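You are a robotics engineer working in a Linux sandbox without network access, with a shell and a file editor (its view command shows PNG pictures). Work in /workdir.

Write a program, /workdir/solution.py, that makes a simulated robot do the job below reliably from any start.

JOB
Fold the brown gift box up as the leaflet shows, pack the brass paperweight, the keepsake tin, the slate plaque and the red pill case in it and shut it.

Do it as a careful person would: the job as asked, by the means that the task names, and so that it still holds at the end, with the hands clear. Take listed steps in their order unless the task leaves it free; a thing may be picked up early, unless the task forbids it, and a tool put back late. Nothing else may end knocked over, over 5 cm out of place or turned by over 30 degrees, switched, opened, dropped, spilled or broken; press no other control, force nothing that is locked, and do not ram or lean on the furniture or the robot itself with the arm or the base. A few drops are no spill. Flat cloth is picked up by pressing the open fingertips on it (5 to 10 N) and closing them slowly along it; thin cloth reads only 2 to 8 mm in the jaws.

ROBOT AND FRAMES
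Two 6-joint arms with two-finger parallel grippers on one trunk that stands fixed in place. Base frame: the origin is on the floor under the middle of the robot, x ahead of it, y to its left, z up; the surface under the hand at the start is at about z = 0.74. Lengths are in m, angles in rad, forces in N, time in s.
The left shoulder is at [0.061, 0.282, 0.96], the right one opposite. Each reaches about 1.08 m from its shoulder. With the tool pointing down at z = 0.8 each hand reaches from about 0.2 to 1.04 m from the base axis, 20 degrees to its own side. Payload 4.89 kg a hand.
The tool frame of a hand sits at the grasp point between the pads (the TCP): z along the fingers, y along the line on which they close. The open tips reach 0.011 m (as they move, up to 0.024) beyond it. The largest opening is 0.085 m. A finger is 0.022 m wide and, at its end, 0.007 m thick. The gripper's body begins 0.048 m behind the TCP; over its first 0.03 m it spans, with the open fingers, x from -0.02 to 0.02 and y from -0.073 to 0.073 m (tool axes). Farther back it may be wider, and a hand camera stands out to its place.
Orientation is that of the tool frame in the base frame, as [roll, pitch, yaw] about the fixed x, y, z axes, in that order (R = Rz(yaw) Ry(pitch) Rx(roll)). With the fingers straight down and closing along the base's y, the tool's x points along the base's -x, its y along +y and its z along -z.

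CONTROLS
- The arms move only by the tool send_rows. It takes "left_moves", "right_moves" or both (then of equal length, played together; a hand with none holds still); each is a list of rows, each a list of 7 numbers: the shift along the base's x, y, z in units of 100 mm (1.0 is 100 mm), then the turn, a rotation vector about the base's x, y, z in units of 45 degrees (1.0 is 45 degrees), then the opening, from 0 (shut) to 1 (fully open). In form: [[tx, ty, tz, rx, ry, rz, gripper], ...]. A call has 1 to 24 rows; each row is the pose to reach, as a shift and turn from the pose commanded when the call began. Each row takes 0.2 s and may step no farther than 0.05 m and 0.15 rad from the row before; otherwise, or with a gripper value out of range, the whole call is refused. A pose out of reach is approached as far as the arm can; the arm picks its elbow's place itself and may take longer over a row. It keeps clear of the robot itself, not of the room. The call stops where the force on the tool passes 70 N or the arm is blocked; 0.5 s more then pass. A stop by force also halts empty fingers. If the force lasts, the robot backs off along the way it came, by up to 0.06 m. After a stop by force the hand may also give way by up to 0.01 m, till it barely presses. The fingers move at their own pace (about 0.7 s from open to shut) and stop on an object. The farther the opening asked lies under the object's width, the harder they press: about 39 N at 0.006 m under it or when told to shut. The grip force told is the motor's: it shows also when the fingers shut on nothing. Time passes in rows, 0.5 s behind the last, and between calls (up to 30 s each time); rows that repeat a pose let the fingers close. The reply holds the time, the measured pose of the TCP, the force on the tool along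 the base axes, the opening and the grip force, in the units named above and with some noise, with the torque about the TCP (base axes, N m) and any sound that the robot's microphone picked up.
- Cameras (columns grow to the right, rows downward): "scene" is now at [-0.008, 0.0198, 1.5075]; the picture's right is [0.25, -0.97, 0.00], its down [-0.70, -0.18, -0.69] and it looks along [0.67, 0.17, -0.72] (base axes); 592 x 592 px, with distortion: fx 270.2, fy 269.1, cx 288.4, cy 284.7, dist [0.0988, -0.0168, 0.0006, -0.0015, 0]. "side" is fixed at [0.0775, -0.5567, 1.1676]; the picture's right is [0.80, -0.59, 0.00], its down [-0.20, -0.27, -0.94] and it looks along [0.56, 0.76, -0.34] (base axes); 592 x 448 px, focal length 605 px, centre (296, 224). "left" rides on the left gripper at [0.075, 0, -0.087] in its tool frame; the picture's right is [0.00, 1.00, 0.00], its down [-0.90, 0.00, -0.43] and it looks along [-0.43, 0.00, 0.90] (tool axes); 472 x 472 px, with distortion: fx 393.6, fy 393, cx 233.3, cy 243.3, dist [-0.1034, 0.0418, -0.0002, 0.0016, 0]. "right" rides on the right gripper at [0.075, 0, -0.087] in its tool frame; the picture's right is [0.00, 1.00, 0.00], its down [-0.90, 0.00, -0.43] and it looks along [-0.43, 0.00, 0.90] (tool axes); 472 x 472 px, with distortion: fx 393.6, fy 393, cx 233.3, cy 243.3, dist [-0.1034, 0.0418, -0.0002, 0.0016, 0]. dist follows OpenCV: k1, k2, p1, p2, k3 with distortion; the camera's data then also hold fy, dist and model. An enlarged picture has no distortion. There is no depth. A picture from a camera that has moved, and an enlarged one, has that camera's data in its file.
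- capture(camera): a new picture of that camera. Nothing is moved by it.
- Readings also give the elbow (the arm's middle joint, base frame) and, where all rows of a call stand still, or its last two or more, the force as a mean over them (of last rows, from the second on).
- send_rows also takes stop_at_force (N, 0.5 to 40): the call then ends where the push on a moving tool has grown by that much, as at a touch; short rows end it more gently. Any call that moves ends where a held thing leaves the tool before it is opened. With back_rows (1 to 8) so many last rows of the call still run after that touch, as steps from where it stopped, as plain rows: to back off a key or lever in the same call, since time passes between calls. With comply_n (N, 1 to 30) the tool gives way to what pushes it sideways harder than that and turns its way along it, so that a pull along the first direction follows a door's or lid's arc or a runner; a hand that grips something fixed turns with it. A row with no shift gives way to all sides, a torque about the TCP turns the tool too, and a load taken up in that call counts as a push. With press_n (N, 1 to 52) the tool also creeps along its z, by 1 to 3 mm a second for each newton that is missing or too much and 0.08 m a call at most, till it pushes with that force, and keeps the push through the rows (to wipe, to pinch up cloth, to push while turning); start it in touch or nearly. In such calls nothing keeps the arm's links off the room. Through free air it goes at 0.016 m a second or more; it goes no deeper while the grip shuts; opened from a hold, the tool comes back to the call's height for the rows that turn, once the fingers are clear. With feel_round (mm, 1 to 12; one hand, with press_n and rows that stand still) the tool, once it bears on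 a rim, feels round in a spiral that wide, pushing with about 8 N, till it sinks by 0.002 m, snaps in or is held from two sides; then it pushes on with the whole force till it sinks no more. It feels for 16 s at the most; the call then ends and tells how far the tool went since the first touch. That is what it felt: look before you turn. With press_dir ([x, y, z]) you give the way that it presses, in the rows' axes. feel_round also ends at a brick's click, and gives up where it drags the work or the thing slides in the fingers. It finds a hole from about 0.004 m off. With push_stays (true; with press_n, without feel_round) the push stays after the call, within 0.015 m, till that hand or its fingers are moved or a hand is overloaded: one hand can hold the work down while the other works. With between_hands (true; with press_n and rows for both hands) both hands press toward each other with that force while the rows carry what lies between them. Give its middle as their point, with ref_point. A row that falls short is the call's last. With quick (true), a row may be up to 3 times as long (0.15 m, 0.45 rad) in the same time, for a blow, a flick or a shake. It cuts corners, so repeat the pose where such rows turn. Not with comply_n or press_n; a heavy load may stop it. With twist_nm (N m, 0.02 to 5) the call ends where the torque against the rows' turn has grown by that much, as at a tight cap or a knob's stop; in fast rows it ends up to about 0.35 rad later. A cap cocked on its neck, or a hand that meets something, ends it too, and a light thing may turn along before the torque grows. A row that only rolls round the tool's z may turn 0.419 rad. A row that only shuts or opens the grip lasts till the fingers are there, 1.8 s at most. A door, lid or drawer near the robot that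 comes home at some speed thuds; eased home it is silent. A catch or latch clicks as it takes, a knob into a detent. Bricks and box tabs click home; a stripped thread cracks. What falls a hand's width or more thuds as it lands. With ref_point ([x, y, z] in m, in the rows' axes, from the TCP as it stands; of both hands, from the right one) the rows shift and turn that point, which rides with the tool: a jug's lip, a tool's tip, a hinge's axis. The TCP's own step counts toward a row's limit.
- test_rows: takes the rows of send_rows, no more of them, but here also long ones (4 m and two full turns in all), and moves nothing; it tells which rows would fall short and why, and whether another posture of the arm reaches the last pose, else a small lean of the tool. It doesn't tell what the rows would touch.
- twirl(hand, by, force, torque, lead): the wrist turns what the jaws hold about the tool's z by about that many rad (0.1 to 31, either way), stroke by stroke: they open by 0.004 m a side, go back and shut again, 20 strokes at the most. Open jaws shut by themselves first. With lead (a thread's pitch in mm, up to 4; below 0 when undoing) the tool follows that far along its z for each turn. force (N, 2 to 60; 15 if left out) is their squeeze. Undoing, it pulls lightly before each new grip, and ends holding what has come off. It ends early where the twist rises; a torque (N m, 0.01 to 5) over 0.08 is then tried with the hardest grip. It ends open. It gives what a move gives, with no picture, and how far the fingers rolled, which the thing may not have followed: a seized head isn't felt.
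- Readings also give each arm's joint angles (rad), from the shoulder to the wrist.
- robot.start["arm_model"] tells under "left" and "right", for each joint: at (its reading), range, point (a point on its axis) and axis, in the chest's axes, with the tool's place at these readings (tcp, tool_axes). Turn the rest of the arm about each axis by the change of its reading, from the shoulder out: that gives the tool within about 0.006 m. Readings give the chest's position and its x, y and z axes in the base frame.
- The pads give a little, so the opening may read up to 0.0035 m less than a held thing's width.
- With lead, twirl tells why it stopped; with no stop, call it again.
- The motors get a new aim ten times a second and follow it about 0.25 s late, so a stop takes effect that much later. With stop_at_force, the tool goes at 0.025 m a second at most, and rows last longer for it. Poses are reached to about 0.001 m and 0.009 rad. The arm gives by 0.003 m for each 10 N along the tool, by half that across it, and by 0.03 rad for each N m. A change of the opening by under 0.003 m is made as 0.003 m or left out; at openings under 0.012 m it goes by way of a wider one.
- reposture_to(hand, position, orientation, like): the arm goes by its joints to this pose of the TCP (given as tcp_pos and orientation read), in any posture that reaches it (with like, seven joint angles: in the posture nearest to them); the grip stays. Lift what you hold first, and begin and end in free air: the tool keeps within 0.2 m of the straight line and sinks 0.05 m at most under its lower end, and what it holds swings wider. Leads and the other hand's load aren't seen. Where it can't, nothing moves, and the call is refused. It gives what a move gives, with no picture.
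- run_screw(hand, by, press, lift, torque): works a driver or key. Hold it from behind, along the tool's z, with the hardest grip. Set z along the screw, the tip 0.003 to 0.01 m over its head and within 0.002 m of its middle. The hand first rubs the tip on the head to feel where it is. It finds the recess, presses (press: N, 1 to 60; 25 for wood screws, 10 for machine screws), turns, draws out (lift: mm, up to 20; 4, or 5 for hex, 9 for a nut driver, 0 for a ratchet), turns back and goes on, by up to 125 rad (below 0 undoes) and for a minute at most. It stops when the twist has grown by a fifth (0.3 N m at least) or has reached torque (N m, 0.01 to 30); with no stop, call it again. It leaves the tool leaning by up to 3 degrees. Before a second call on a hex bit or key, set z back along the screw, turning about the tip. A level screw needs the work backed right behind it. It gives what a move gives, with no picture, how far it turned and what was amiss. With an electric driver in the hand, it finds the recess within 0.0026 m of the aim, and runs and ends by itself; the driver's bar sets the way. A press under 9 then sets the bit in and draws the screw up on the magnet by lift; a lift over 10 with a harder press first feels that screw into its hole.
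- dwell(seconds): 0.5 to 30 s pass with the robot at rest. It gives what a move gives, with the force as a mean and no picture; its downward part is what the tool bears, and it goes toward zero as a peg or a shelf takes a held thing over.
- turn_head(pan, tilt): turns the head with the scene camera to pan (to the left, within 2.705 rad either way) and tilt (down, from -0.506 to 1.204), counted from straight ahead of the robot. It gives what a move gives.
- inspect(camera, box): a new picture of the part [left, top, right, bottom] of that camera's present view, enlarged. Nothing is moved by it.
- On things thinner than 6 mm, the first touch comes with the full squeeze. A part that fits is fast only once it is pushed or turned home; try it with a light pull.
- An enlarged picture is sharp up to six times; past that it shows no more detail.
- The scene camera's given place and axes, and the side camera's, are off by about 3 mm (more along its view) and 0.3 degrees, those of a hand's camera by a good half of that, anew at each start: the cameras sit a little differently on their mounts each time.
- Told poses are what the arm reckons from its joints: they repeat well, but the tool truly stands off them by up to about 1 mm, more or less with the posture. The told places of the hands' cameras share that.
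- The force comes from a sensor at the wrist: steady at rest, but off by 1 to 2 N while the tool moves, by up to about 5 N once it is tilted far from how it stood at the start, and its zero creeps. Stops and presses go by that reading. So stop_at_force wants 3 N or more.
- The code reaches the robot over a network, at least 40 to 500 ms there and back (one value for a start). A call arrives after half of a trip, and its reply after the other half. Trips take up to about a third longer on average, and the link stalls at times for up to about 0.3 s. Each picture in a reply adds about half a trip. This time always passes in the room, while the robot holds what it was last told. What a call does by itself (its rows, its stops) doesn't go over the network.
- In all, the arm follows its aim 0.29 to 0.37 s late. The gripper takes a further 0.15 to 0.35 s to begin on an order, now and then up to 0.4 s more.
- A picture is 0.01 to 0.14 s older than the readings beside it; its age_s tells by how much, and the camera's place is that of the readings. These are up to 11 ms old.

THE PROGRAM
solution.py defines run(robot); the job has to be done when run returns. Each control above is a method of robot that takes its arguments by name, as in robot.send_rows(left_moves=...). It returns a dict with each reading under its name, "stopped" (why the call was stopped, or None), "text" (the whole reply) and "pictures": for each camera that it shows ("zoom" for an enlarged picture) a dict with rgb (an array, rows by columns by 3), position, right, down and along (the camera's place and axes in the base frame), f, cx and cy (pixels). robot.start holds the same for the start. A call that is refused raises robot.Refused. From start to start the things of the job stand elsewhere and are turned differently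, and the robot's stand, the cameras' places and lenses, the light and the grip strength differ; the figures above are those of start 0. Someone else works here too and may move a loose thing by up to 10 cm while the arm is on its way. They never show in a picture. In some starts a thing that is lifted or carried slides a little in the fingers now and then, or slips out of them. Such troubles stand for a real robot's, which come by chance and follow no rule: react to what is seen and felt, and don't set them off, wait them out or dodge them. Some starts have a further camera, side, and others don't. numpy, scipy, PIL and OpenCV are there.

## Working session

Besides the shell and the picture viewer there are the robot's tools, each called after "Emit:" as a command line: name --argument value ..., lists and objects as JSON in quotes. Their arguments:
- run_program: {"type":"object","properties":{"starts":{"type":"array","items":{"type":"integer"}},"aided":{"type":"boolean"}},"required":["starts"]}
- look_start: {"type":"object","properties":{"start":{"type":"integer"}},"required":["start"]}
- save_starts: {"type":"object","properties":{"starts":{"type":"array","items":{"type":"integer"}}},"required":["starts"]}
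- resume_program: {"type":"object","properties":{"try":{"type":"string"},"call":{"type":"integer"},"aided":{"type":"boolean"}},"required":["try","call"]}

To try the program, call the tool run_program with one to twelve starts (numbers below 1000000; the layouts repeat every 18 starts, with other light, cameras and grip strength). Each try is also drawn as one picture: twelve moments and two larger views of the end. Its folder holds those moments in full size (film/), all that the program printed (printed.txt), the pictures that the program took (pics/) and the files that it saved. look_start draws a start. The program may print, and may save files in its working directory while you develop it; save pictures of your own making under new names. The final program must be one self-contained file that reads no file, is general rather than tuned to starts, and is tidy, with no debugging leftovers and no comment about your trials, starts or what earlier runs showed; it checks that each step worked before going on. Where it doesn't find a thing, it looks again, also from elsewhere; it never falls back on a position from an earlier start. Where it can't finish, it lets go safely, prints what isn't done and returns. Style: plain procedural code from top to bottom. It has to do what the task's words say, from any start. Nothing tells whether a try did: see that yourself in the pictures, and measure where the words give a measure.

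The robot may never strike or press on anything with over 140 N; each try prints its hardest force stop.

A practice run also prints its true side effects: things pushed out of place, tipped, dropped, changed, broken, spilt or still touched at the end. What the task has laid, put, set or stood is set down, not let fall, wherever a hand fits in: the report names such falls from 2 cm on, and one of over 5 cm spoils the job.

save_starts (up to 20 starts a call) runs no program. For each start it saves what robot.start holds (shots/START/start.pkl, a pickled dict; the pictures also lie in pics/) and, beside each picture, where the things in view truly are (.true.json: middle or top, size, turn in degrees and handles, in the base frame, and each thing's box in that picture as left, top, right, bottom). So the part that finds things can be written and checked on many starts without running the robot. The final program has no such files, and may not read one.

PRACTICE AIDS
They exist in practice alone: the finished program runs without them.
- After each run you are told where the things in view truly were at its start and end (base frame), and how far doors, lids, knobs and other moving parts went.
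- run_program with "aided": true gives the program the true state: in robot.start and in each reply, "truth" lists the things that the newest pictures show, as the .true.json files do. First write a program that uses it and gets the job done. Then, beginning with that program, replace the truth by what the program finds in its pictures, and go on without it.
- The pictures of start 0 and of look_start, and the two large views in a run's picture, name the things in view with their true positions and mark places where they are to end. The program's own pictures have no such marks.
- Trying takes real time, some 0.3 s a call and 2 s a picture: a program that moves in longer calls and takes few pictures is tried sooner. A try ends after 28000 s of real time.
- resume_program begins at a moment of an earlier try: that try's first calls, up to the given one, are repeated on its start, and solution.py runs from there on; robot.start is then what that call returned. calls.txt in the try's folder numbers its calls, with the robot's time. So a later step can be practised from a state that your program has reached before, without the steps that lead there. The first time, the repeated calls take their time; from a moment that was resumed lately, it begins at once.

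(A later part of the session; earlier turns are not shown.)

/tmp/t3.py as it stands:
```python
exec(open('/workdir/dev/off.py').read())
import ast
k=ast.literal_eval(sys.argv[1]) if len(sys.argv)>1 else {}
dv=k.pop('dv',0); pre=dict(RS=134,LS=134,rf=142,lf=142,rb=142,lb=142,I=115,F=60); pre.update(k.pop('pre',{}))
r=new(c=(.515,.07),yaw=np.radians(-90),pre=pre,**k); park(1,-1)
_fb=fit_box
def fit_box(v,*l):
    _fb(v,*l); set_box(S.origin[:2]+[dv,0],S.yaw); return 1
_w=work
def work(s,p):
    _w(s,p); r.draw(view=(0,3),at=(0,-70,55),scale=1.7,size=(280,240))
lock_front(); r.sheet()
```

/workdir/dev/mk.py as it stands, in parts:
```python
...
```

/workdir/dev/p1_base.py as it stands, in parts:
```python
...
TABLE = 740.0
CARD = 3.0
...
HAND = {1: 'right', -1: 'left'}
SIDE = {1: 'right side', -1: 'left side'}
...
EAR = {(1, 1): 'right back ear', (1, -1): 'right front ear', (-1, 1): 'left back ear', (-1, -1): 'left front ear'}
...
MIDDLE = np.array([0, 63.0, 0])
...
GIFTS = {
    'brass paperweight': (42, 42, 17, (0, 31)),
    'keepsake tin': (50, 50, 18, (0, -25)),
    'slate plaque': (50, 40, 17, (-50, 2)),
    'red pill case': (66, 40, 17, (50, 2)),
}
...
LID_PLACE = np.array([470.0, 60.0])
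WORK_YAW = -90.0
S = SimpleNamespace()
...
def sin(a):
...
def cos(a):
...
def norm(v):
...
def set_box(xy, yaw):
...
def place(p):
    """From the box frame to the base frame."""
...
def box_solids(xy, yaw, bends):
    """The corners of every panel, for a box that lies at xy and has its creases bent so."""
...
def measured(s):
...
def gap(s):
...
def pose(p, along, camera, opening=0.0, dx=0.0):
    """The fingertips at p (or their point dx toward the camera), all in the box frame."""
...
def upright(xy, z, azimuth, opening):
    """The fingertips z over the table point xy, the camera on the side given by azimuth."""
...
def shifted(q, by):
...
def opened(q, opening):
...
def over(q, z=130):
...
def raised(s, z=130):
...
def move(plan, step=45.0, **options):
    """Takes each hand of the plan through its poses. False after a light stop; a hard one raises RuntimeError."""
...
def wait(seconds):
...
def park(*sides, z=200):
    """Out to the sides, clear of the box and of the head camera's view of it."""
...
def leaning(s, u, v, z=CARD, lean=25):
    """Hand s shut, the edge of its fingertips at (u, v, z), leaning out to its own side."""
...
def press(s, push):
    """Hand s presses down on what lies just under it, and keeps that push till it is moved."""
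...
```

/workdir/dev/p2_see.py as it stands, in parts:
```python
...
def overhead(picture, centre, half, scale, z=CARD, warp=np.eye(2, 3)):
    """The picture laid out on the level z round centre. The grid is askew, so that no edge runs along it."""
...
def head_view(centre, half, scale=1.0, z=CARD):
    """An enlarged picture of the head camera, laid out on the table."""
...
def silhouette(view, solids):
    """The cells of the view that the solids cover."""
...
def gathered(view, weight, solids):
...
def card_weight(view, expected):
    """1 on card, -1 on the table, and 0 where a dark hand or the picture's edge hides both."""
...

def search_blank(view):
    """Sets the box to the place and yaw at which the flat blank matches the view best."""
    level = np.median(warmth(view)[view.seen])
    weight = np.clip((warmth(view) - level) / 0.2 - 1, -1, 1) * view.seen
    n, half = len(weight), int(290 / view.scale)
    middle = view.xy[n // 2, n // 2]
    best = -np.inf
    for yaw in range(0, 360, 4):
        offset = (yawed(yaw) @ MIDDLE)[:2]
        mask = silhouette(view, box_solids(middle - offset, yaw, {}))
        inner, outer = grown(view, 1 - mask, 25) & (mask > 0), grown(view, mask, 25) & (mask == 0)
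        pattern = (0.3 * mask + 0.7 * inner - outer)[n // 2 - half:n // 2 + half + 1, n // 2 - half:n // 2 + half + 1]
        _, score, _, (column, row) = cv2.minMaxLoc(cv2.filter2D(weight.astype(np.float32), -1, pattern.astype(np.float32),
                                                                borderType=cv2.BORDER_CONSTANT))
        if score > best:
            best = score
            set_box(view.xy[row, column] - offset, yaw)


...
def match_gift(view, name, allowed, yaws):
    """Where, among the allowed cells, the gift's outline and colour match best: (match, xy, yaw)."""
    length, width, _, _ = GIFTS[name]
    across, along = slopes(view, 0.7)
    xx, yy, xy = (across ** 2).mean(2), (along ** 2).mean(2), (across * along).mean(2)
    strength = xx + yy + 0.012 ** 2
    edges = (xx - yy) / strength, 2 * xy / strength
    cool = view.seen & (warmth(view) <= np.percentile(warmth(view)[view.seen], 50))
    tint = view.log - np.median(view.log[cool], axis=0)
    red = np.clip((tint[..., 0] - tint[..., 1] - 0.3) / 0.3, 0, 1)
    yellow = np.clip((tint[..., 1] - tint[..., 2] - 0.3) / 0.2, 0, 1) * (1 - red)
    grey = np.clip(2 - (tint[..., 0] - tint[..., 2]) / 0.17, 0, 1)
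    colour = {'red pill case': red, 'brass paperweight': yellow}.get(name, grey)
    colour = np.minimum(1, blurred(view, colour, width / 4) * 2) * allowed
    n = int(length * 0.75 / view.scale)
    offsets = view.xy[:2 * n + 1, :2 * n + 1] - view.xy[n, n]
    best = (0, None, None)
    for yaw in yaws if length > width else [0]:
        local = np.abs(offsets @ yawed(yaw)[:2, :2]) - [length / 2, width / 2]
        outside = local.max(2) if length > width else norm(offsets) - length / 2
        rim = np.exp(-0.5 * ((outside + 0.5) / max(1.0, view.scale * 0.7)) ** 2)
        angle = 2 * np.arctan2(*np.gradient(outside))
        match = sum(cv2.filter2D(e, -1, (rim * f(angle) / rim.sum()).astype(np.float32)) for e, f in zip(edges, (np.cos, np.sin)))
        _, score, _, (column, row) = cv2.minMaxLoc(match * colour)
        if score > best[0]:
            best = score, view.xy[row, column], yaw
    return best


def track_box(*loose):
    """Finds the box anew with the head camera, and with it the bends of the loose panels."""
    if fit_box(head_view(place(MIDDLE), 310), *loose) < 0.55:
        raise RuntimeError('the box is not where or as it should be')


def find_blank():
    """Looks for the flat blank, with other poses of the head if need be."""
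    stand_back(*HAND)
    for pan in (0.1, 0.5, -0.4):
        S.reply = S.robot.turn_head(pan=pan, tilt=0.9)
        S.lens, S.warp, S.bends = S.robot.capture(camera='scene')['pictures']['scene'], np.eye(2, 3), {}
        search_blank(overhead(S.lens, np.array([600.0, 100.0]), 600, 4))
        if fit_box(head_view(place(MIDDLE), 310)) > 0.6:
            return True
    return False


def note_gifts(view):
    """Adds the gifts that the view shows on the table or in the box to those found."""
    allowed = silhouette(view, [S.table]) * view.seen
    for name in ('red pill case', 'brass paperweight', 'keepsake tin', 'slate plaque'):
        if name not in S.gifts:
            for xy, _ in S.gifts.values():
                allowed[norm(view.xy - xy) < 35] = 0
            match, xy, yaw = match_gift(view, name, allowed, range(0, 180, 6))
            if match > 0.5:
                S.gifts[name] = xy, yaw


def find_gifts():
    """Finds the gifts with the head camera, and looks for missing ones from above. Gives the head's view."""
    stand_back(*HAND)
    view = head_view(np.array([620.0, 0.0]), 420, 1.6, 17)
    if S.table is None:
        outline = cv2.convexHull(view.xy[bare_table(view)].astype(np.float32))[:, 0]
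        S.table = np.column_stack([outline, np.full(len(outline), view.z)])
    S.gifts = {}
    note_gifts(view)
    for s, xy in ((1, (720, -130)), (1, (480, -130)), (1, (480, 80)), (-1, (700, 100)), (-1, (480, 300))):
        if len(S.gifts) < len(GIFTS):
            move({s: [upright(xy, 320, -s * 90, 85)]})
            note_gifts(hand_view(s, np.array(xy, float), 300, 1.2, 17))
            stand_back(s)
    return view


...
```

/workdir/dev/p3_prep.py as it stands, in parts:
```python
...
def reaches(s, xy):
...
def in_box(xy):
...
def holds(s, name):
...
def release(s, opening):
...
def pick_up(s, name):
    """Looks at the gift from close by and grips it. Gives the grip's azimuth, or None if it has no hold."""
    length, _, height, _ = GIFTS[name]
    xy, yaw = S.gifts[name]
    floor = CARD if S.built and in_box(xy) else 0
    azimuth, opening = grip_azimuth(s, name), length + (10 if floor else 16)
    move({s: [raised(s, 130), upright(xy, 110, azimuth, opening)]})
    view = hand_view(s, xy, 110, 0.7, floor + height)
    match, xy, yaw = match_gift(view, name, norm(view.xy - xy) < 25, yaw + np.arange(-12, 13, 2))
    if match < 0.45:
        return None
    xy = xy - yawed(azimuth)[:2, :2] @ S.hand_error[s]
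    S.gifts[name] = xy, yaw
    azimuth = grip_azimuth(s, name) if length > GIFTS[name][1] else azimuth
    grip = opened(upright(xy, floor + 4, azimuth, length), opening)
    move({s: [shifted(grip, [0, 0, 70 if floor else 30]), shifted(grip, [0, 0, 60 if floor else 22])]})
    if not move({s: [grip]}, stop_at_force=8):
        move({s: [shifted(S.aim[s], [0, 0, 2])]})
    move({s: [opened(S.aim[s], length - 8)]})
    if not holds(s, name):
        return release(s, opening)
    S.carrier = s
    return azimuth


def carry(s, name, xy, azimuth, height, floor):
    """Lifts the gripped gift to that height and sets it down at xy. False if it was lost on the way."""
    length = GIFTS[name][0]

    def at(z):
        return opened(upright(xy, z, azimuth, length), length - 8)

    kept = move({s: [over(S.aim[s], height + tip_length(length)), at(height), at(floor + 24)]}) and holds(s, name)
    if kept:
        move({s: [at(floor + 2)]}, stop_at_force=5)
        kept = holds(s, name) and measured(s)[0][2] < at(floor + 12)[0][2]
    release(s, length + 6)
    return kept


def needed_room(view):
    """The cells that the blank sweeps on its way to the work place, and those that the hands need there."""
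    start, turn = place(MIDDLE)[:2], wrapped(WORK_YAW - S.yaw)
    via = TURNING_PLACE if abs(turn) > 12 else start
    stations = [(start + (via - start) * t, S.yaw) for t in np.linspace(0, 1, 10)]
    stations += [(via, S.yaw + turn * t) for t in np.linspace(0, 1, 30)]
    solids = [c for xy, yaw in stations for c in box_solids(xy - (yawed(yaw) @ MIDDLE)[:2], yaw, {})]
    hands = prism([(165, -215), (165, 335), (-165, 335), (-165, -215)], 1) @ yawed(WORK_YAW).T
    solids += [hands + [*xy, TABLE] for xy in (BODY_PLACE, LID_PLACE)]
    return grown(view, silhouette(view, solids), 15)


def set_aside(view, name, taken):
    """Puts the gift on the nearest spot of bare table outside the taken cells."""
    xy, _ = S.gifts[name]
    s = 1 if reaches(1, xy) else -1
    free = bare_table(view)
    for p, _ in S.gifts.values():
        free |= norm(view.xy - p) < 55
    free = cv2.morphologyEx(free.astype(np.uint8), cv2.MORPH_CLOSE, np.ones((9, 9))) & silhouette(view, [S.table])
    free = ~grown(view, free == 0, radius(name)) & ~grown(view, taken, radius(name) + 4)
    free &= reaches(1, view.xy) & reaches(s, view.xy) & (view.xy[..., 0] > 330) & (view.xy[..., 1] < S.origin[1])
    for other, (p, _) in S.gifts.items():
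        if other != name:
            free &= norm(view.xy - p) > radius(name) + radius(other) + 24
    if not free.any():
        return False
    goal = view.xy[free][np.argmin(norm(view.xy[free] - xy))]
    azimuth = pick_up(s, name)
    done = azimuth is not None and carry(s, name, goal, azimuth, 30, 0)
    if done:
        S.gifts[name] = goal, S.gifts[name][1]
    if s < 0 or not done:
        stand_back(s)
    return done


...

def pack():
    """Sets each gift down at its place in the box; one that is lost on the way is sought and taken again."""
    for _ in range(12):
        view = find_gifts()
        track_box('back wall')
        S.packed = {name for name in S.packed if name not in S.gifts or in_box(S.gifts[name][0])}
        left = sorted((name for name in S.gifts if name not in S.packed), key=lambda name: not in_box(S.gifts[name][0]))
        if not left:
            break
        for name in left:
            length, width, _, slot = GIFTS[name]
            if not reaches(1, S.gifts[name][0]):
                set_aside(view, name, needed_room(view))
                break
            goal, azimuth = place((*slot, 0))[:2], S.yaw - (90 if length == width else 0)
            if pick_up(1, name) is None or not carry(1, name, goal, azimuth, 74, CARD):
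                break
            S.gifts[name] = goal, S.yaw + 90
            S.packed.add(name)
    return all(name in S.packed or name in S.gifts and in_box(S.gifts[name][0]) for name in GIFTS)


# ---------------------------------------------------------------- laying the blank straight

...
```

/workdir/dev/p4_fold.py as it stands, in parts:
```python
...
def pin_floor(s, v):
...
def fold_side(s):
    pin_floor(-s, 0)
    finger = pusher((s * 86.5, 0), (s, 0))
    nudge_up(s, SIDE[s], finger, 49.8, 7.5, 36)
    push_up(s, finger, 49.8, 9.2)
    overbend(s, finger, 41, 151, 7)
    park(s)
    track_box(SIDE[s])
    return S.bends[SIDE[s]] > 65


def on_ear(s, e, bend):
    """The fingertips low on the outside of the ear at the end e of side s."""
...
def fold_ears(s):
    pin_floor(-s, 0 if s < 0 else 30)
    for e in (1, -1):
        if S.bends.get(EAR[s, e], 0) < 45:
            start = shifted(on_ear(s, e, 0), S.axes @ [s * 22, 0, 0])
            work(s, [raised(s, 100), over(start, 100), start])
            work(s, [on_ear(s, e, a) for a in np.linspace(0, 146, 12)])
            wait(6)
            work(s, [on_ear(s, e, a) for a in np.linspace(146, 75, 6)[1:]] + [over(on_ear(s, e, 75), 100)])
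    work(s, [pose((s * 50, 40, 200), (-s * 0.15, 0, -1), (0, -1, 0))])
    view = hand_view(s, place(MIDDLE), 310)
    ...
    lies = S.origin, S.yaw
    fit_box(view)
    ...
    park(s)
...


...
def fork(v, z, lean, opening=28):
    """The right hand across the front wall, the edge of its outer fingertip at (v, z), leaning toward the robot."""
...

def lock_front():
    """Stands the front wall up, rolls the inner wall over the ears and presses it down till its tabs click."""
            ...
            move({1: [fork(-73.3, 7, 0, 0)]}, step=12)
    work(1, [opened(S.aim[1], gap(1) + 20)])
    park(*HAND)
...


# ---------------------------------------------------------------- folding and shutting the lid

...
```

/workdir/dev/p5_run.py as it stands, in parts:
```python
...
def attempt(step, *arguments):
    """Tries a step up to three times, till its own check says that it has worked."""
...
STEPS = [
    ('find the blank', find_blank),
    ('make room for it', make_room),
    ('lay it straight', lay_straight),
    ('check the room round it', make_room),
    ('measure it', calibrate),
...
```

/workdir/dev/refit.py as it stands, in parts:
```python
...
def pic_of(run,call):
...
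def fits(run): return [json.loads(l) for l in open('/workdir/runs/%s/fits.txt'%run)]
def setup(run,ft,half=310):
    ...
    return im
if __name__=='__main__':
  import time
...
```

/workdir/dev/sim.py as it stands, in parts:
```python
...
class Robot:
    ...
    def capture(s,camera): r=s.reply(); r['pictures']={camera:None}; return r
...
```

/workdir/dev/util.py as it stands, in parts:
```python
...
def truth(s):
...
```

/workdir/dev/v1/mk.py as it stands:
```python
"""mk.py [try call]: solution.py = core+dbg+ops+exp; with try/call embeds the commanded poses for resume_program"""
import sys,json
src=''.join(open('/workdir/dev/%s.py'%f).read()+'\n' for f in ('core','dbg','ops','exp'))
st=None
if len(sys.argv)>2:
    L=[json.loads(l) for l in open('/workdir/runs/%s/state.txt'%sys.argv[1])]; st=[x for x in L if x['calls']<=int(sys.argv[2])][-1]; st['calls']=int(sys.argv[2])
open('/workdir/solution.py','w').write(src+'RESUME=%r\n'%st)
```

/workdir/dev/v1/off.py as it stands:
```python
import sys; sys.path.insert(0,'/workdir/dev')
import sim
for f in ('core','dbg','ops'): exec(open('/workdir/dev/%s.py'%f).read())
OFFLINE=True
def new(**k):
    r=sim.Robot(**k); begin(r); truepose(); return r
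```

```bash
cd /workdir; sed -i 's/opened(S.aim\[1\], gap(1) + 20)/opened(S.aim[1], min(85, gap(1) + 40))/' dev/p4_fold.py; cp /tmp/a.png /tmp/a0.png; for k in "{'dv':4}" "{'dv':-4}" "{'mu':1.0}" "{'stiff':1.4}" "{'pre':{'F':45,'I':95}}" "{'pre':{'F':72,'I':128}}" "{'pre':{'RS':125,'LS':125,'rf':130,'lf':130}}"; do (python3 /tmp/t3.py "$k" 2>&1 | sed -n '6,9p;11p;13,14p;19p' | sed 's/LOW.*//; s/box-f.l0:..//; s/L-*0,-*0,29//; s/[FTI]-[rl]f:[0-9]* //g' | cut -c1-130 > "/tmp/o_$(echo $k | tr -dc 'a-zA-Z0-9-').txt") & while [ $(jobs -r | wc -l) -ge 2 ]; do sleep 0.5; done; done; wait; tail -n 20 /tmp/o_*.txt; rm /tmp/o_*.txt
```

```text
==> /tmp/o_dv-4.txt <==
#6 t11 lock_front:3 g-0/28   
#7 t13 lock_front:4 F=85 I=74 rf=89 lf=89 g-0/28  R0,-5,8  F-f.r0:9 
#8 t15 lock_front:5 F=89 T=28 I=122 RS=83 LS=83 g-0/29  R-0,9,5  I-f.r0:9 
#9 t18 lock_front:7 T=53 I=127 RS=85 LS=85 g-0/8 L0,-3,29 R-1,5,-4  F-f.r0:37 I-f.r0:46 
#11 t22 press:2 T=60 I=121 L0,0,51 R0,0,-4 F-f.r0:38 T-f.l0:51 I-f.r0:39 NEAR 31 ARM 31
#13 t23 lock_front:15 T=71 I=110 g-1/9 L0,2,62 R0,-1,-5 F-f.r0:38 T-f.l0:63 I-f.r0:37 NEAR 32 ARM 30
#14 t24 lock_front:16 T=94 I=86 g-1/16 L0,-0,56 I-box:1 T-f.l0:56 NEAR 34 ARM 31
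#19 t28 park:5 F=59 T=51 I=68 rf=87 lf=87 NEAR 29 ARM 30

==> /tmp/o_dv4.txt <==
#6 t11 lock_front:3 T=2 I=81 g-0/28  R0,-2,2  I-f.r0:3 
#7 t13 lock_front:4 F=92 T=0 I=74 rf=104 lf=104 g-0/28  R0,-7,9  F-f.r0:11 
#8 t15 lock_front:5 T=5 I=98 rf=97 lf=97 g0/28 R0,-2,6 !!limit T-f.r0:2 I-f.r0:4 
Traceback (most recent call last):
  File "/workdir/dev/p4_fold.py", line 152, in lock_front
    work(1, [fork(-76.5, z, lean) for z, lean in zip(np.linspace(50, 46, 7), np.linspace(45, 0, 7))][1:]

==> /tmp/o_mu10.txt <==
#6 t11 lock_front:3 I=73 g-0/28   I-f.r0:1 
#7 t13 lock_front:4 F=90 rf=90 lf=90 g-0/28  R0,-4,4  F-f.r0:4 
#8 t15 lock_front:5 T=28 I=122 RS=83 LS=83 g-0/30  R-0,1,12  F-f.r0:5 I-f.r0:6 
#9 t18 lock_front:7 T=52 I=127 RS=85 LS=85 g-0/8   F-f.r0:34 I-f.r0:26 
#11 t22 press:2 T=60 I=120 L0,0,51 F-f.r0:38 T-f.l0:51 I-f.r0:40 NEAR 31 ARM 31
#13 t23 lock_front:15 T=72 I=108 g-1/9 L0,3,62 F-f.r0:39 T-f.l0:62 I-f.r0:38 NEAR 32 ARM 30
#14 t24 lock_front:16 T=94 I=86 g-1/16 L0,-0,56 T-f.l0:56 NEAR 34 ARM 31
#19 t28 park:5 F=63 T=50 I=69 rf=87 lf=87 NEAR 29 ARM 30

==> /tmp/o_preF45I95.txt <==
#6 t11 lock_front:3 F=31 T=4 I=74 g-0/28  R0,-3,3  I-f.r0:4 
#7 t13 lock_front:4 F=90 T=1 I=63 rf=90 lf=90 g-0/28  R0,-3,3  F-f.r0:4 I-f.r0:1 
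#8 t15 lock_front:5 T=25 I=124 RS=83 LS=83 g-0/30  R-0,1,9  F-f.r0:7 I-f.r0:8 
#9 t18 lock_front:7 T=52 I=127 RS=85 LS=85 g-0/8   F-f.r0:39 I-f.r0:39 
#11 t22 press:2 T=60 I=120 L0,0,51 F-f.r0:37 T-f.l0:51 I-f.r0:34 NEAR 31 ARM 31
#13 t23 lock_front:15 T=73 I=108 g-1/9 L0,3,62 R0,-1,-3 F-f.r0:38 T-f.l0:62 I-f.r0:37 NEAR 32 ARM 30
#14 t24 lock_front:16 T=94 I=86 g-1/16 L0,-0,56 I-box:1 T-f.l0:56 NEAR 34 ARM 31
#19 t28 park:5 F=62 T=50 I=69 rf=87 lf=87 NEAR 29 ARM 30

==> /tmp/o_preF72I128.txt <==
#6 t11 lock_front:3 g-0/28   
#7 t13 lock_front:4 F=90 I=82 rf=90 lf=90 g-0/28  R0,-4,9  F-f.r0:9 
#8 t15 lock_front:5 T=25 I=123 RS=82 LS=82 g-0/30  R-0,1,9  F-f.r0:8 I-f.r0:9 
#9 t18 lock_front:7 T=53 I=127 RS=85 LS=85 g-0/8   F-f.r0:38 I-f.r0:37 
#11 t22 press:2 T=60 I=120 L0,0,51 F-f.r0:39 T-f.l0:51 I-f.r0:43 NEAR 31 ARM 31
#13 t23 lock_front:15 T=73 I=108 g-1/9 L0,3,62 R0,-0,-3 F-f.r0:39 T-f.l0:62 I-f.r0:37 NEAR 32 ARM 30
#14 t24 lock_front:16 T=94 I=86 g-1/16 L0,-0,56 I-box:1 T-f.l0:56 NEAR 34 ARM 31
#19 t28 park:5 F=59 T=51 I=68 rf=87 lf=87 NEAR 29 ARM 30

==> /tmp/o_preRS125LS125rf130lf130.txt <==
#6 t11 lock_front:3 I=72 g-0/28   I-f.r0:1 
#7 t13 lock_front:4 F=90 rf=90 lf=90 g-0/28  R0,-4,9  F-f.r0:9 
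#8 t15 lock_front:5 T=25 I=119 RS=80 LS=80 g-0/33  R-0,4,22  F-f.r0:19 I-f.r0:23 
#9 t18 lock_front:7 T=55 I=125 RS=85 LS=85 g-0/8   F-f.r0:39 I-f.r0:38 
#11 t22 press:2 T=60 I=120 L0,0,51 F-f.r0:39 T-f.l0:51 I-f.r0:42 NEAR 31 ARM 31
#13 t23 lock_front:15 T=74 I=107 g-1/9 L0,3,62 R0,-1,-3 F-f.r0:38 T-f.l0:63 I-f.r0:42 NEAR 32 ARM 30
#14 t24 lock_front:16 T=94 I=86 RS=87 LS=87 g-1/16 L0,-0,56 I-box:1 T-f.l0:56 NEAR 34 ARM 31
#19 t28 park:5 F=60 T=50 I=67 RS=85 LS=85 rf=86 lf=86 NEAR 29 ARM 30

==> /tmp/o_stiff14.txt <==
#6 t11 lock_front:3 I=72 g-0/28   I-f.r0:1 
#7 t13 lock_front:4 F=89 rf=90 lf=90 g-0/28  R0,-6,9  F-f.r0:10 
#8 t15 lock_front:5 T=23 I=124 g-0/31  R-0,2,13  F-f.r0:10 I-f.r0:12 
#9 t18 lock_front:7 T=52 I=128 RS=85 LS=85 g-0/8   F-f.r0:38 I-f.r0:34 
#11 t22 press:2 T=57 I=123 L0,0,51 F-f.r0:38 T-f.l0:51 I-f.r0:38 NEAR 31 ARM 31
#13 t23 lock_front:15 T=63 I=117 g-1/9 L0,2,65 F-f.r0:38 T-f.l0:65 I-f.r0:36 NEAR 32 ARM 30
#14 t24 lock_front:16 T=90 I=87 g-1/16 L0,2,57 I-box:16 T-f.l0:57 NEAR 34 ARM 31
#19 t28 park:5 F=54 T=48 rf=86 lf=86 @507,-212,-90 tilt30 F-f.r0:2 I-f.r0:2 NEAR 29 ARM 30
```

View /tmp/a0.png

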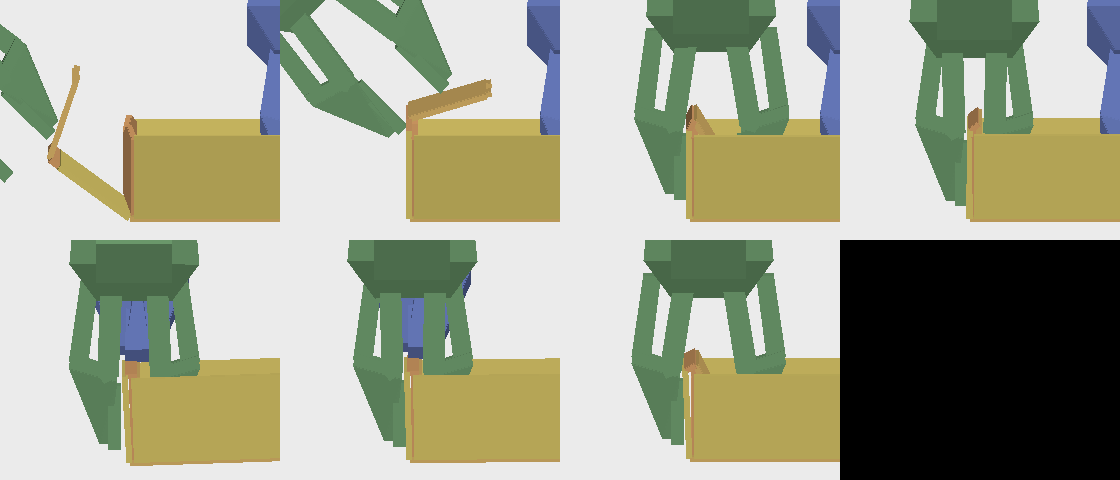

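```bash
cd /workdir; python3 - <<'E'
p='dev/p4_fold.py'; s=open(p).read()
old=s[s.index("def lock_front"):s.index("# ---------------------------------------------------------------- folding and shutting")]
new='''def press_tabs():
    """Presses on the rolled wall. The right hand's pinch leads the tabs, but has to ease for the wall to sink."""
    top = leaning(-1, -55, -71.5, 57, 22)
    move({-1: [raised(-1, 110), over(top, 110), shifted(top, [1, 0, 6])]})
    press(-1, 52)
    for _ in range(3):
        work(1, [opened(S.aim[1], 16)])
        wait(3)
        work(1, [opened(S.aim[1], 0)])
        wait(0.5)
        if S.clicked:
            break
    move({-1: [shifted(top, [0, 0, 10]), over(top, 130)]})


def lock_front():
    """Stands the front wall up, rolls the inner wall over the ears and presses it down till its tabs click."""
    pin_floor(-1, 30)
    work(1, [over(fork(-168, 40, 45), 150), fork(-168, 40, 45), fork(-148, 25, 45)])
    work(1, [fork(-79.5 - 70 * cos(a), 60 * sin(a) - 10, 45) for a in np.linspace(36, 90, 7)])
    work(1, [fork(-79.5, 46 + lean / 11, lean) for lean in np.linspace(38, 0, 6)] + [fork(-79.5, z, 0) for z in np.linspace(40, 7, 6)])
    work(1, [fork(-78.5, 7, 0, opening) for opening in (24, 24, 20, 20, 16, 16, 12, 12)] + [fork(-73.3, 7, 0, 0)] * 2)
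    S.clicked = False
    if gap(1) < 13:
        press_tabs()
    if S.clicked:
        set_box(LID_PLACE, WORK_YAW)
        move({1: [fork(-73.3, 7, 0, 0)]}, step=12)
    work(1, [opened(S.aim[1], min(85, gap(1) + 30))])
    S.bends.update({'front wall': 90, 'wall top': 90, 'inner wall': 90, SIDE[1]: 88, SIDE[-1]: 88})
    if S.clicked:
        park(*HAND)
    else:
        pin_floor(-1, 30)
    track_box('front wall')
    S.built = S.bends['front wall'] > 75
    return S.built


'''
s=s.replace(old,new)
s=s.replace('''    park(s)
    track_box(SIDE[s])
''','''    park(s)
    S.bends.update({EAR[s, 1]: -12, EAR[s, -1]: -12})
    track_box(SIDE[s])
''')
open(p,'w').write(s)

p='dev/p2_see.py'; s=open(p).read()
s=s.replace('''def search_blank(view):
    """Sets the box to the place and yaw at which the flat blank matches the view best."""
''','''def search_box():
    """Sets the box to the place and yaw at which it matches the head camera's whole view best."""
    S.lens = S.robot.capture(camera='scene')['pictures']['scene']
    view = overhead(S.lens, np.array([600.0, 100.0]), 600, 4)
''').replace("box_solids(middle - offset, yaw, {})","box_solids(middle - offset, yaw, S.bends)")
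s=s.replace('''    if fit_box(head_view(place(MIDDLE), 310), *loose) < 0.55:
        raise RuntimeError('the box is not where or as it should be')
''','''    bends = dict(S.bends)
    if fit_box(head_view(place(MIDDLE), 310), *loose) < 0.68:
        S.bends = bends
        search_box()
        if fit_box(head_view(place(MIDDLE), 310), *loose) < 0.55:
            raise RuntimeError('the box was not found as it should be')
''')
s=s.replace('''        S.lens, S.warp, S.bends = S.robot.capture(camera='scene')['pictures']['scene'], np.eye(2, 3), {}
        search_blank(overhead(S.lens, np.array([600.0, 100.0]), 600, 4))
''','''        S.warp, S.bends = np.eye(2, 3), {}
        search_box()
''')
old=s[s.index("def note_gifts"):s.index("def find_gifts")]
new='''def note_gifts(view):
    """Adds the gifts that the view shows on the table or in the box to those found, the best match first."""
    allowed = silhouette(view, [S.table]) * view.seen
    matches = {}
    while len(S.gifts) < len(GIFTS):
        for xy, _ in S.gifts.values():
            allowed[norm(view.xy - xy) < 35] = 0
        for name in GIFTS.keys() - S.gifts.keys():
            if name not in matches or any(norm(matches[name][1] - xy) < 35 for xy, _ in S.gifts.values()):
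                matches[name] = match_gift(view, name, allowed, range(0, 180, 6))
        name = max(matches, key=lambda name: matches[name][0])
        match, *lies = matches.pop(name)
        if match < 0.5:
            break
        S.gifts[name] = lies


'''
s=s.replace(old,new).replace("best = (0, None, None)","best = (0, view.first, 0)")
open(p,'w').write(s)

p='dev/p3_prep.py'; s=open(p).read()
old=s[s.index("def carry("):s.index("def needed_room")]
new='''def carry(s, name, azimuth, *stations):
    """Takes the gripped gift through the stations, each a place and a height. Lets go if it is lost on the way."""
    length = GIFTS[name][0]
    poses = [opened(upright(xy, z, azimuth, length), length - 8) for xy, z in stations]
    if move({s: [over(S.aim[s], poses[0][0][2] - TABLE)] + poses}) and holds(s, name):
        return True
    release(s, length + 6)
    return False


def set_down(s, name, xy, azimuth, height, floor):
    """Carries the gripped gift to xy at that height, and lowers it till it stands on the floor given."""
    if not carry(s, name, azimuth, (xy, height), (xy, floor + 24)):
        return False
    low = shifted(S.aim[s], [0, 0, -22])
    move({s: [low]}, stop_at_force=5)
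    stands = holds(s, name) and measured(s)[0][2] < low[0][2] + 10
    release(s, GIFTS[name][0] + 6)
    return stands


'''
s=s.replace(old,new)
s=s.replace("done = azimuth is not None and carry(s, name, goal, azimuth, 30, 0)","done = azimuth is not None and set_down(s, name, goal, azimuth, 30, 0)")
s=s.replace("    move({s: [raised(s, 130), upright(xy, 110, azimuth, opening)]})\n","""    look, height_on_way = upright(xy, 110, azimuth, opening), 200 if S.built else 130
    move({s: [raised(s, height_on_way), over(look, height_on_way), look]})
""")
old=s[s.index("def pack():"):s.index("# ---------------------------------------------------------------- laying")]
new='''def put_in(name):
    """Brings the gift round the raised lid, looks once more where the box is, and sets it at its place there."""
    length, width, _, slot = GIFTS[name]
    u, v = (S.gifts[name][0] - S.origin[:2]) @ S.axes[:2, :2]
    azimuth = pick_up(1, name)
    if azimuth is None:
        return False
    if u > 130 or v > 130:
        if not carry(1, name, azimuth, (place((max(u, 200), v, 0)), 30), (place((200, min(v, 0), 0)), 30)):
            return False
        track_box('back wall')
    goal = place((*slot, 0))[:2]
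    if not set_down(1, name, goal, S.yaw - (90 if length == width else 0), 74, CARD):
        return False
    S.gifts[name] = goal, S.yaw + 90
    S.packed.add(name)
    return True


def pack():
    """Packs the gifts; one that is lost on the way is sought and taken again."""
    for _ in range(12):
        view = find_gifts()
        track_box('back wall')
        S.packed = {name for name in S.packed if name not in S.gifts or in_box(S.gifts[name][0])}
        left = [name for name in GIFTS if name in S.gifts and name not in S.packed]
        if not left:
            break
        for name in sorted(left, key=lambda name: not in_box(S.gifts[name][0])):
            if not reaches(1, S.gifts[name][0]):
                set_aside(view, name, needed_room(view))
                break
            if not put_in(name):
                break
    return all(name in S.packed or name in S.gifts and in_box(S.gifts[name][0]) for name in GIFTS)


'''
s=s.replace(old,new)
open(p,'w').write(s)
E
for k in "{'dv':4}" "{'dv':-4}" "{'mu':1.0}" "{'pre':{'F':92,'I':115,'T':85}}" ; do (python3 /tmp/t3.py "$k" 2>&1 | sed -n '6,9p;11p;12p;14p;26,34p' | sed 's/LOW.*//; s/box-f.l0:..//; s/L-*0,-*0,29//; s/[FTI]-[rl]f:[0-9]* //g' | cut -c1-130 > "/tmp/o_$(echo $k | tr -dc 'a-zA-Z0-9-').txt") & while [ $(jobs -r | wc -l) -ge 2 ]; do sleep 0.5; done; done; wait; tail -n 20 /tmp/o_*.txt; rm /tmp/o_*.txt; grep "gift#6 " runs/037_start1/log.txt; grep -E "gift#3[2-5]" runs/037_start3/log.txt | head -20
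```

```text
==> /tmp/o_dv-4.txt <==
#6 t11 lock_front:3 g-0/28   
#7 t13 lock_front:4 F=81 I=74 rf=88 lf=88 g-0/28  R0,-5,7  F-f.r0:8 
#8 t15 lock_front:5 F=90 T=16 I=137 RS=86 LS=85 g-0/29  R-0,8,2  I-f.r0:8 
#9 t18 lock_front:6 T=51 I=128 @513,70,-91 g-0/8 L0,-3,29 R-1,5,-4  F-f.r0:33 I-f.r0:35 
#11 t22 press:2 T=58 I=122 L0,0,51 R0,0,-3 F-f.r0:38 T-f.l0:51 I-f.r0:40 NEAR 31 ARM 31
#12 t22 press_tabs:6 T=91 I=89 L0,1,42 T-f.l0:42 NEAR 33 ARM 30
#14 t23 press_tabs:8 L0,1,42 F-f.r0:39 T-f.l0:42 I-f.r0:37 NEAR 34 ARM 30
#26 t28 take_hold:4 F-f.r0:1 I-f.r0:1 NEAR 19 ARM 31
#27 t30 take_hold:7 F-f.r0:1 I-f.r0:1 NEAR 34 ARM 54
#28 t32 press:2   F-f.r0:1 I-f.r0:1 ARM 55
#29 t34 park:5 F=76 T=49 I=73   

==> /tmp/o_dv4.txt <==
#6 t11 lock_front:3 I=74 g-0/28   I-f.r0:2 
#7 t13 lock_front:4 F=90 rf=91 lf=91 g-0/28  R0,-5,9  F-f.r0:10 
#8 t15 lock_front:5 T=25 I=123 RS=82 LS=82 g-0/30  R0,-3,11  F-f.r0:11 I-f.r0:8 
#9 t18 lock_front:6 T=52 I=127 RS=85 LS=85 g-0/8 L-0,2,29 R1,-9,2  F-f.r0:42 I-f.r0:30 
#11 t22 press:2 T=60 I=120 L0,0,51 F-f.r0:39 T-f.l0:51 I-f.r0:44 NEAR 31 ARM 31
#12 t22 press_tabs:6 T=89 I=90 L0,1,42 I-box:15 T-f.l0:42 NEAR 33 ARM 30
#14 t23 press_tabs:8 L-0,1,42 F-f.r0:39 T-f.l0:42 I-f.r0:37 NEAR 34 ARM 30
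#26 t28 take_hold:4 F-f.r0:1 I-f.r0:1 NEAR 19 ARM 31
#27 t30 take_hold:7 F-f.r0:1 I-f.r0:1 ARM 59
#28 t32 press:2   F-f.r0:1 I-f.r0:1 ARM 60
#29 t34 park:5 F=59 T=50 I=69 rf=87 lf=87   

==> /tmp/o_mu10.txt <==
#6 t11 lock_front:3 g-0/28   
#7 t13 lock_front:4 F=86 I=74 rf=89 lf=89 g-0/28  R0,-5,8  F-f.r0:9 
#8 t15 lock_front:5 F=89 T=29 I=122 RS=83 LS=83 g-0/29  R-0,5,9  F-f.r0:2 I-f.r0:7 
#9 t18 lock_front:6 T=52 I=127 RS=85 LS=85 g-0/8   F-f.r0:36 I-f.r0:30 
#11 t22 press:2 T=60 I=121 L0,0,51 F-f.r0:39 T-f.l0:51 I-f.r0:42 NEAR 31 ARM 31
#12 t22 press_tabs:6 T=89 I=90 L0,1,42 I-box:15 T-f.l0:42 NEAR 33 ARM 30
#14 t23 press_tabs:8 L0,1,42 F-f.r0:39 T-f.l0:42 I-f.r0:38 NEAR 34 ARM 30
#26 t28 take_hold:4 F-f.r0:1 I-f.r0:1 NEAR 19 ARM 31
#27 t30 take_hold:7 F-f.r0:1 I-f.r0:1 ARM 57
#28 t32 press:2   F-f.r0:1 I-f.r0:1 ARM 57
#29 t33 park:5 F=76 T=35 I=94 B=9 RS=89 LS=89 L=3 @502,70,-90 tilt12 L-0,1,6 R1,-1,-3 !!limit F-f.r0:21 I-f.r0:20 
Traceback (most recent call last):
  File "/tmp/t3.py", line 12, in <module>
    lock_front(); r.sheet()
    ~~~~~~~~~~^^
  File "/workdir/dev/p4_fold.py", line 181, in lock_front

==> /tmp/o_preF92I115T85.txt <==
#6 t11 lock_front:3 g-0/28   
#7 t13 lock_front:4 F=86 rf=91 lf=91 g-0/28  R0,-4,13  T-f.r0:12 
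#8 t15 lock_front:5 F=81 T=50 I=66 rf=89 lf=89 @517,70,-90 g-0/28 R0,-2,3 !!limit F-f.r0:2 T-f.r0:1 
Traceback (most recent call last):
```

```bash
cd /workdir; python3 - <<'E'
p='dev/p4_fold.py'; s=open(p).read()
s=s.replace('''    work(1, [opened(S.aim[1], min(85, gap(1) + 30))])
    S.bends.update({'front wall': 90, 'wall top': 90, 'inner wall': 90, SIDE[1]: 88, SIDE[-1]: 88})
    if S.clicked:
        park(*HAND)
    else:
        pin_floor(-1, 30)
''','''    work(1, [opened(S.aim[1], 85)] * 3)
    park(*HAND)
    S.bends.update({'front wall': 90, 'wall top': 90, 'inner wall': 90, SIDE[1]: 88, SIDE[-1]: 88})
''').replace("60 * sin(a) - 10, 45)","55 * sin(a) - 10, 45)").replace("fork(-79.5, 46 + lean / 11, lean)","fork(-79.5, 44, lean)").replace("np.linspace(40, 7, 6)]","np.linspace(38, 7, 6)]")
open(p,'w').write(s)
E
for k in "{'dv':4}" "{'dv':-4}" "{'mu':1.0}" "{'pre':{'F':92,'I':115,'T':85}}" ; do (python3 /tmp/t3.py "$k" 2>&1 | sed -n '6,9p;12p;25,34p' | sed 's/LOW.*//; s/box-f.l0:..//; s/L-*0,-*0,29//; s/[FTI]-[rl]f:[0-9]* //g' | cut -c1-130 > "/tmp/o_$(echo $k | tr -dc 'a-zA-Z0-9-').txt") & while [ $(jobs -r | wc -l) -ge 2 ]; do sleep 0.5; done; done; wait; tail -n 20 /tmp/o_*.txt; rm /tmp/o_*.txt
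cat > /tmp/g.py <<'E'
import sys; sys.argv=['x']; exec(open('/workdir/dev/refit.py').read().split("if __name__")[0])
ims=[]
for run in ['037_start%d'%k for k in (1,3,5,6,8)]+['036_start%d'%k for k in (20,33,18,29,7,4)]+['035_start10']:
    p,f=pic_of(run,6); T=util.truth(int(run.split('start')[1])%18); c=np.array(T['slate plaque']['centre'])*1e3
    v=overhead(p,c,80,0.8,17); ims.append(cv2.putText(v.rgb.astype(np.uint8)[::-1,:,::-1].copy(),run[4:],(2,12),0,.45,(0,0,255)))
cv2.imwrite('/tmp/a.png',np.vstack([np.hstack(ims[:6]),np.hstack(ims[6:])]))
E
python3 /tmp/g.py
```

```text
==> /tmp/o_dv-4.txt <==
#6 t11 lock_front:3 g-0/28   
#7 t13 lock_front:4 F=80 I=83 rf=88 lf=88 g-0/29  R0,-5,4  F-f.r0:5 I-f.r0:2 
#8 t15 lock_front:5 F=90 T=29 I=126 RS=83 LS=83 g-0/29  R-0,8,4  I-f.r0:8 
#9 t18 lock_front:6 T=52 RS=86 LS=86 rf=90 lf=90 @513,70,-91 g-0/8 L0,-3,29 R-1,4,-4  F-f.r0:36 I-f.r0:45 
#12 t22 press_tabs:6 T=89 I=90 L0,1,42 I-box:15 T-f.l0:42 NEAR 33 ARM 30
#25 t28 lock_front:13 F=80 T=52 I=74 @501,70,-90 g0/85 NEAR 24 ARM 31
#26 t30 park:5 F=58 T=50 I=69 rf=87 lf=87 NEAR 29 ARM 30

==> /tmp/o_dv4.txt <==
#6 t11 lock_front:3 I=74 g-0/28   I-f.r0:2 
#7 t13 lock_front:4 F=90 rf=90 lf=90 g-0/29  R0,-5,3  F-f.r0:5 I-f.r0:1 
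#8 t15 lock_front:5 T=24 I=124 RS=83 LS=83 g-0/30  R0,-3,11  F-f.r0:11 I-f.r0:8 
#9 t18 lock_front:6 T=52 I=127 RS=85 LS=85 g-0/8 L-0,1,29 R1,-8,1  F-f.r0:39 I-f.r0:25 
#12 t22 press_tabs:6 T=89 I=90 L0,1,42 I-box:15 T-f.l0:42 NEAR 33 ARM 30
#25 t28 lock_front:13 F=80 T=52 I=75 @509,70,-90 g0/85 NEAR 24 ARM 30
#26 t30 park:5 F=58 T=50 I=69 rf=87 lf=87 NEAR 29 ARM 30

==> /tmp/o_mu10.txt <==
#6 t11 lock_front:3 g-0/28   
#7 t13 lock_front:4 F=86 I=80 rf=89 lf=89 g-0/29  R0,-4,3  F-f.r0:4 I-f.r0:2 
#8 t15 lock_front:5 F=89 T=28 I=122 RS=83 LS=83 g-0/29  R-0,5,8  I-f.r0:6 
#9 t18 lock_front:6 T=52 I=127 RS=85 LS=85 g-0/8  R0,-1,-2  F-f.r0:41 I-f.r0:46 
#12 t22 press_tabs:6 T=89 I=90 L0,1,42 I-box:15 T-f.l0:42 NEAR 33 ARM 30
#25 t28 lock_front:13 F=80 T=52 I=75 @506,70,-90 g0/85 NEAR 24 ARM 30
#26 t30 park:5 F=58 T=50 I=69 rf=87 lf=87 NEAR 29 ARM 30

==> /tmp/o_preF92I115T85.txt <==
#6 t11 lock_front:3 g-0/28   
#7 t13 lock_front:4 F=86 rf=90 lf=90 g-0/28  R0,-4,2  F-f.r0:4 
#8 t15 lock_front:5 F=88 T=65 I=92 RS=85 LS=85 g-0/28   F-f.r0:1 I-f.r0:2 
#9 t18 lock_front:6 T=70 I=110 g-0/9   F-f.r0:39 I-f.r0:38 
#12 t23 press_tabs:6 I=87 L0,-1,51 I-box:1 T-f.l0:51 NEAR 34 ARM 30
#25 t29 lock_front:13 F=58 T=53 I=65 rf=87 lf=87 @507,70,-90 g0/85  NEAR 24 ARM 30
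#26 t31 park:5  NEAR 29 ARM 30Traceback (most recent call last):
  File "/tmp/g.py", line 4, in <module>
    p,f=pic_of(run,6); T=util.truth(int(run.split('start')[1])%18); c=np.array(T['slate plaque']['centre'])*1e3
        ~~~~~~^^^^^^^
  File "<string>", line 8, in pic_of
ValueError: 6 is not in list
```

View /tmp/a.png

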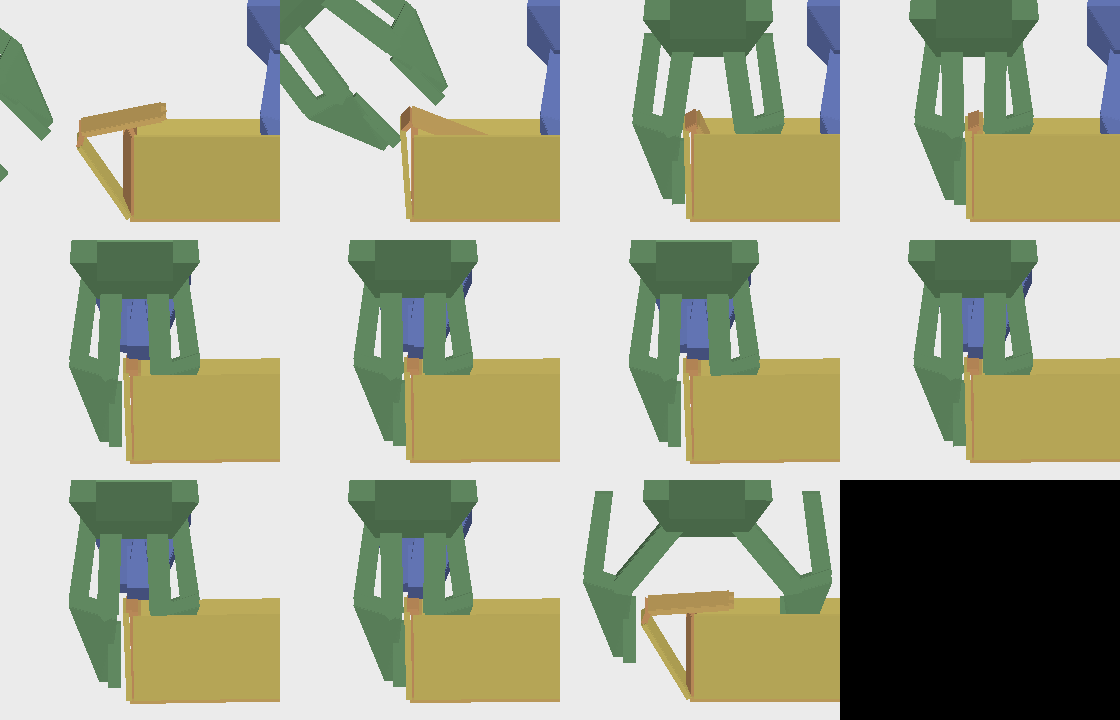

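```bash
cd /workdir; cat > /tmp/e.py <<'E'
import sys; sys.argv=['x']; exec(open('/workdir/dev/refit.py').read().split("if __name__")[0])
for run in ['037_start%d'%k for k in (1,3,5,6,8)]:
  for ft in fits(run):
    if ft['loose'] and 'ear' in ft['loose'][0]:
        s=1 if 'right' in ft['loose'][0] else -1
        view=setup(run,ft); S.bends.update({SIDE[s]:80,EAR[s,1]:85,EAR[s,-1]:85})
        if s<0: S.bends.update({EAR[1,1]:-12,EAR[1,-1]:-12})
        a=fit_box(view); w=card_weight(view,silhouette(view,box_solids(S.origin,S.yaw,S.bends)))
        g=lambda e,b: gathered(view,w,box_solids(S.origin,S.yaw,{**S.bends,e:b}))
        print(run,s,'%.2f'%a,[round(g(e,85)-g(e,-12)) for e in (EAR[s,1],EAR[s,-1])],end=' | ')
  print()
E
python3 /tmp/e.py; python3 - <<'E'
exec(open('/workdir/dev/off.py').read())
log=lambda *a: print(*a) if any(k in ' '.join(map(str,a)) for k in ('==','EXC','FAIL','!!','REACH')) else None
r=new(c=(.47,.06),yaw=np.radians(-90),latch=True); park(1,-1); S.built=True
for st in STEPS[12:14]: attempt(*st[1:])
print(S.bends)
E
python3 dev/mk.py log
```

```text
037_start1 -1 0.86 [704, 0] | 037_start1 -1 0.87 [693, 0] | 037_start1 -1 0.87 [678, 0] | 
037_start3 -1 0.90 [679, 0] | 037_start3 -1 0.91 [693, 0] | 037_start3 1 0.69 [663, 0] | 037_start3 1 0.67 [667, 0] | 
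037_start5 -1 0.89 [697, 0] | 037_start5 -1 0.89 [711, 0] | 037_start5 1 0.77 [668, 0] | 037_start5 1 0.77 [670, 0] | 037_start5 1 0.77 [671, 0] | 
037_start6 -1 0.83 [673, 0] | 037_start6 -1 0.84 [666, 0] | 037_start6 -1 0.84 [674, 0] | 
037_start8 -1 0.85 [650, 0] | 037_start8 1 0.78 [684, 0] | 
== crease_back  #2
== fold_wing (-1,) #13
{'floor': 46, 'back wall': np.float64(-0.5273439328930962), 'left wing': np.float64(53.86864566631953)}
```

```bash
cd /workdir; sed -i 's/pose((s \* 50, 40, 200)/pose((s * 45, -45, 200)/' dev/p4_fold.py; python3 - <<'E'
exec(open('/workdir/dev/off.py').read())
log=lambda *a: print(*a) if any(k in ' '.join(map(str,a)) for k in ('==','EXC','FAIL','!!','REACH','ARM','NEAR','J6')) else None
r=new(c=(.515,.07),yaw=np.radians(-90),pre=dict(RS=140,LS=140)); park(1,-1)
for s in (-1,1):
    pin_floor(-s,0 if s<0 else 30); work(s,[over(on_ear(s,-1,75),100)]); work(s,[pose((s * 45, -45, 200), (-s * 0.15, 0, -1), (0, -1, 0))]); park(s)
E
python3 dev/mk.py log
```

```text
(no output)
```

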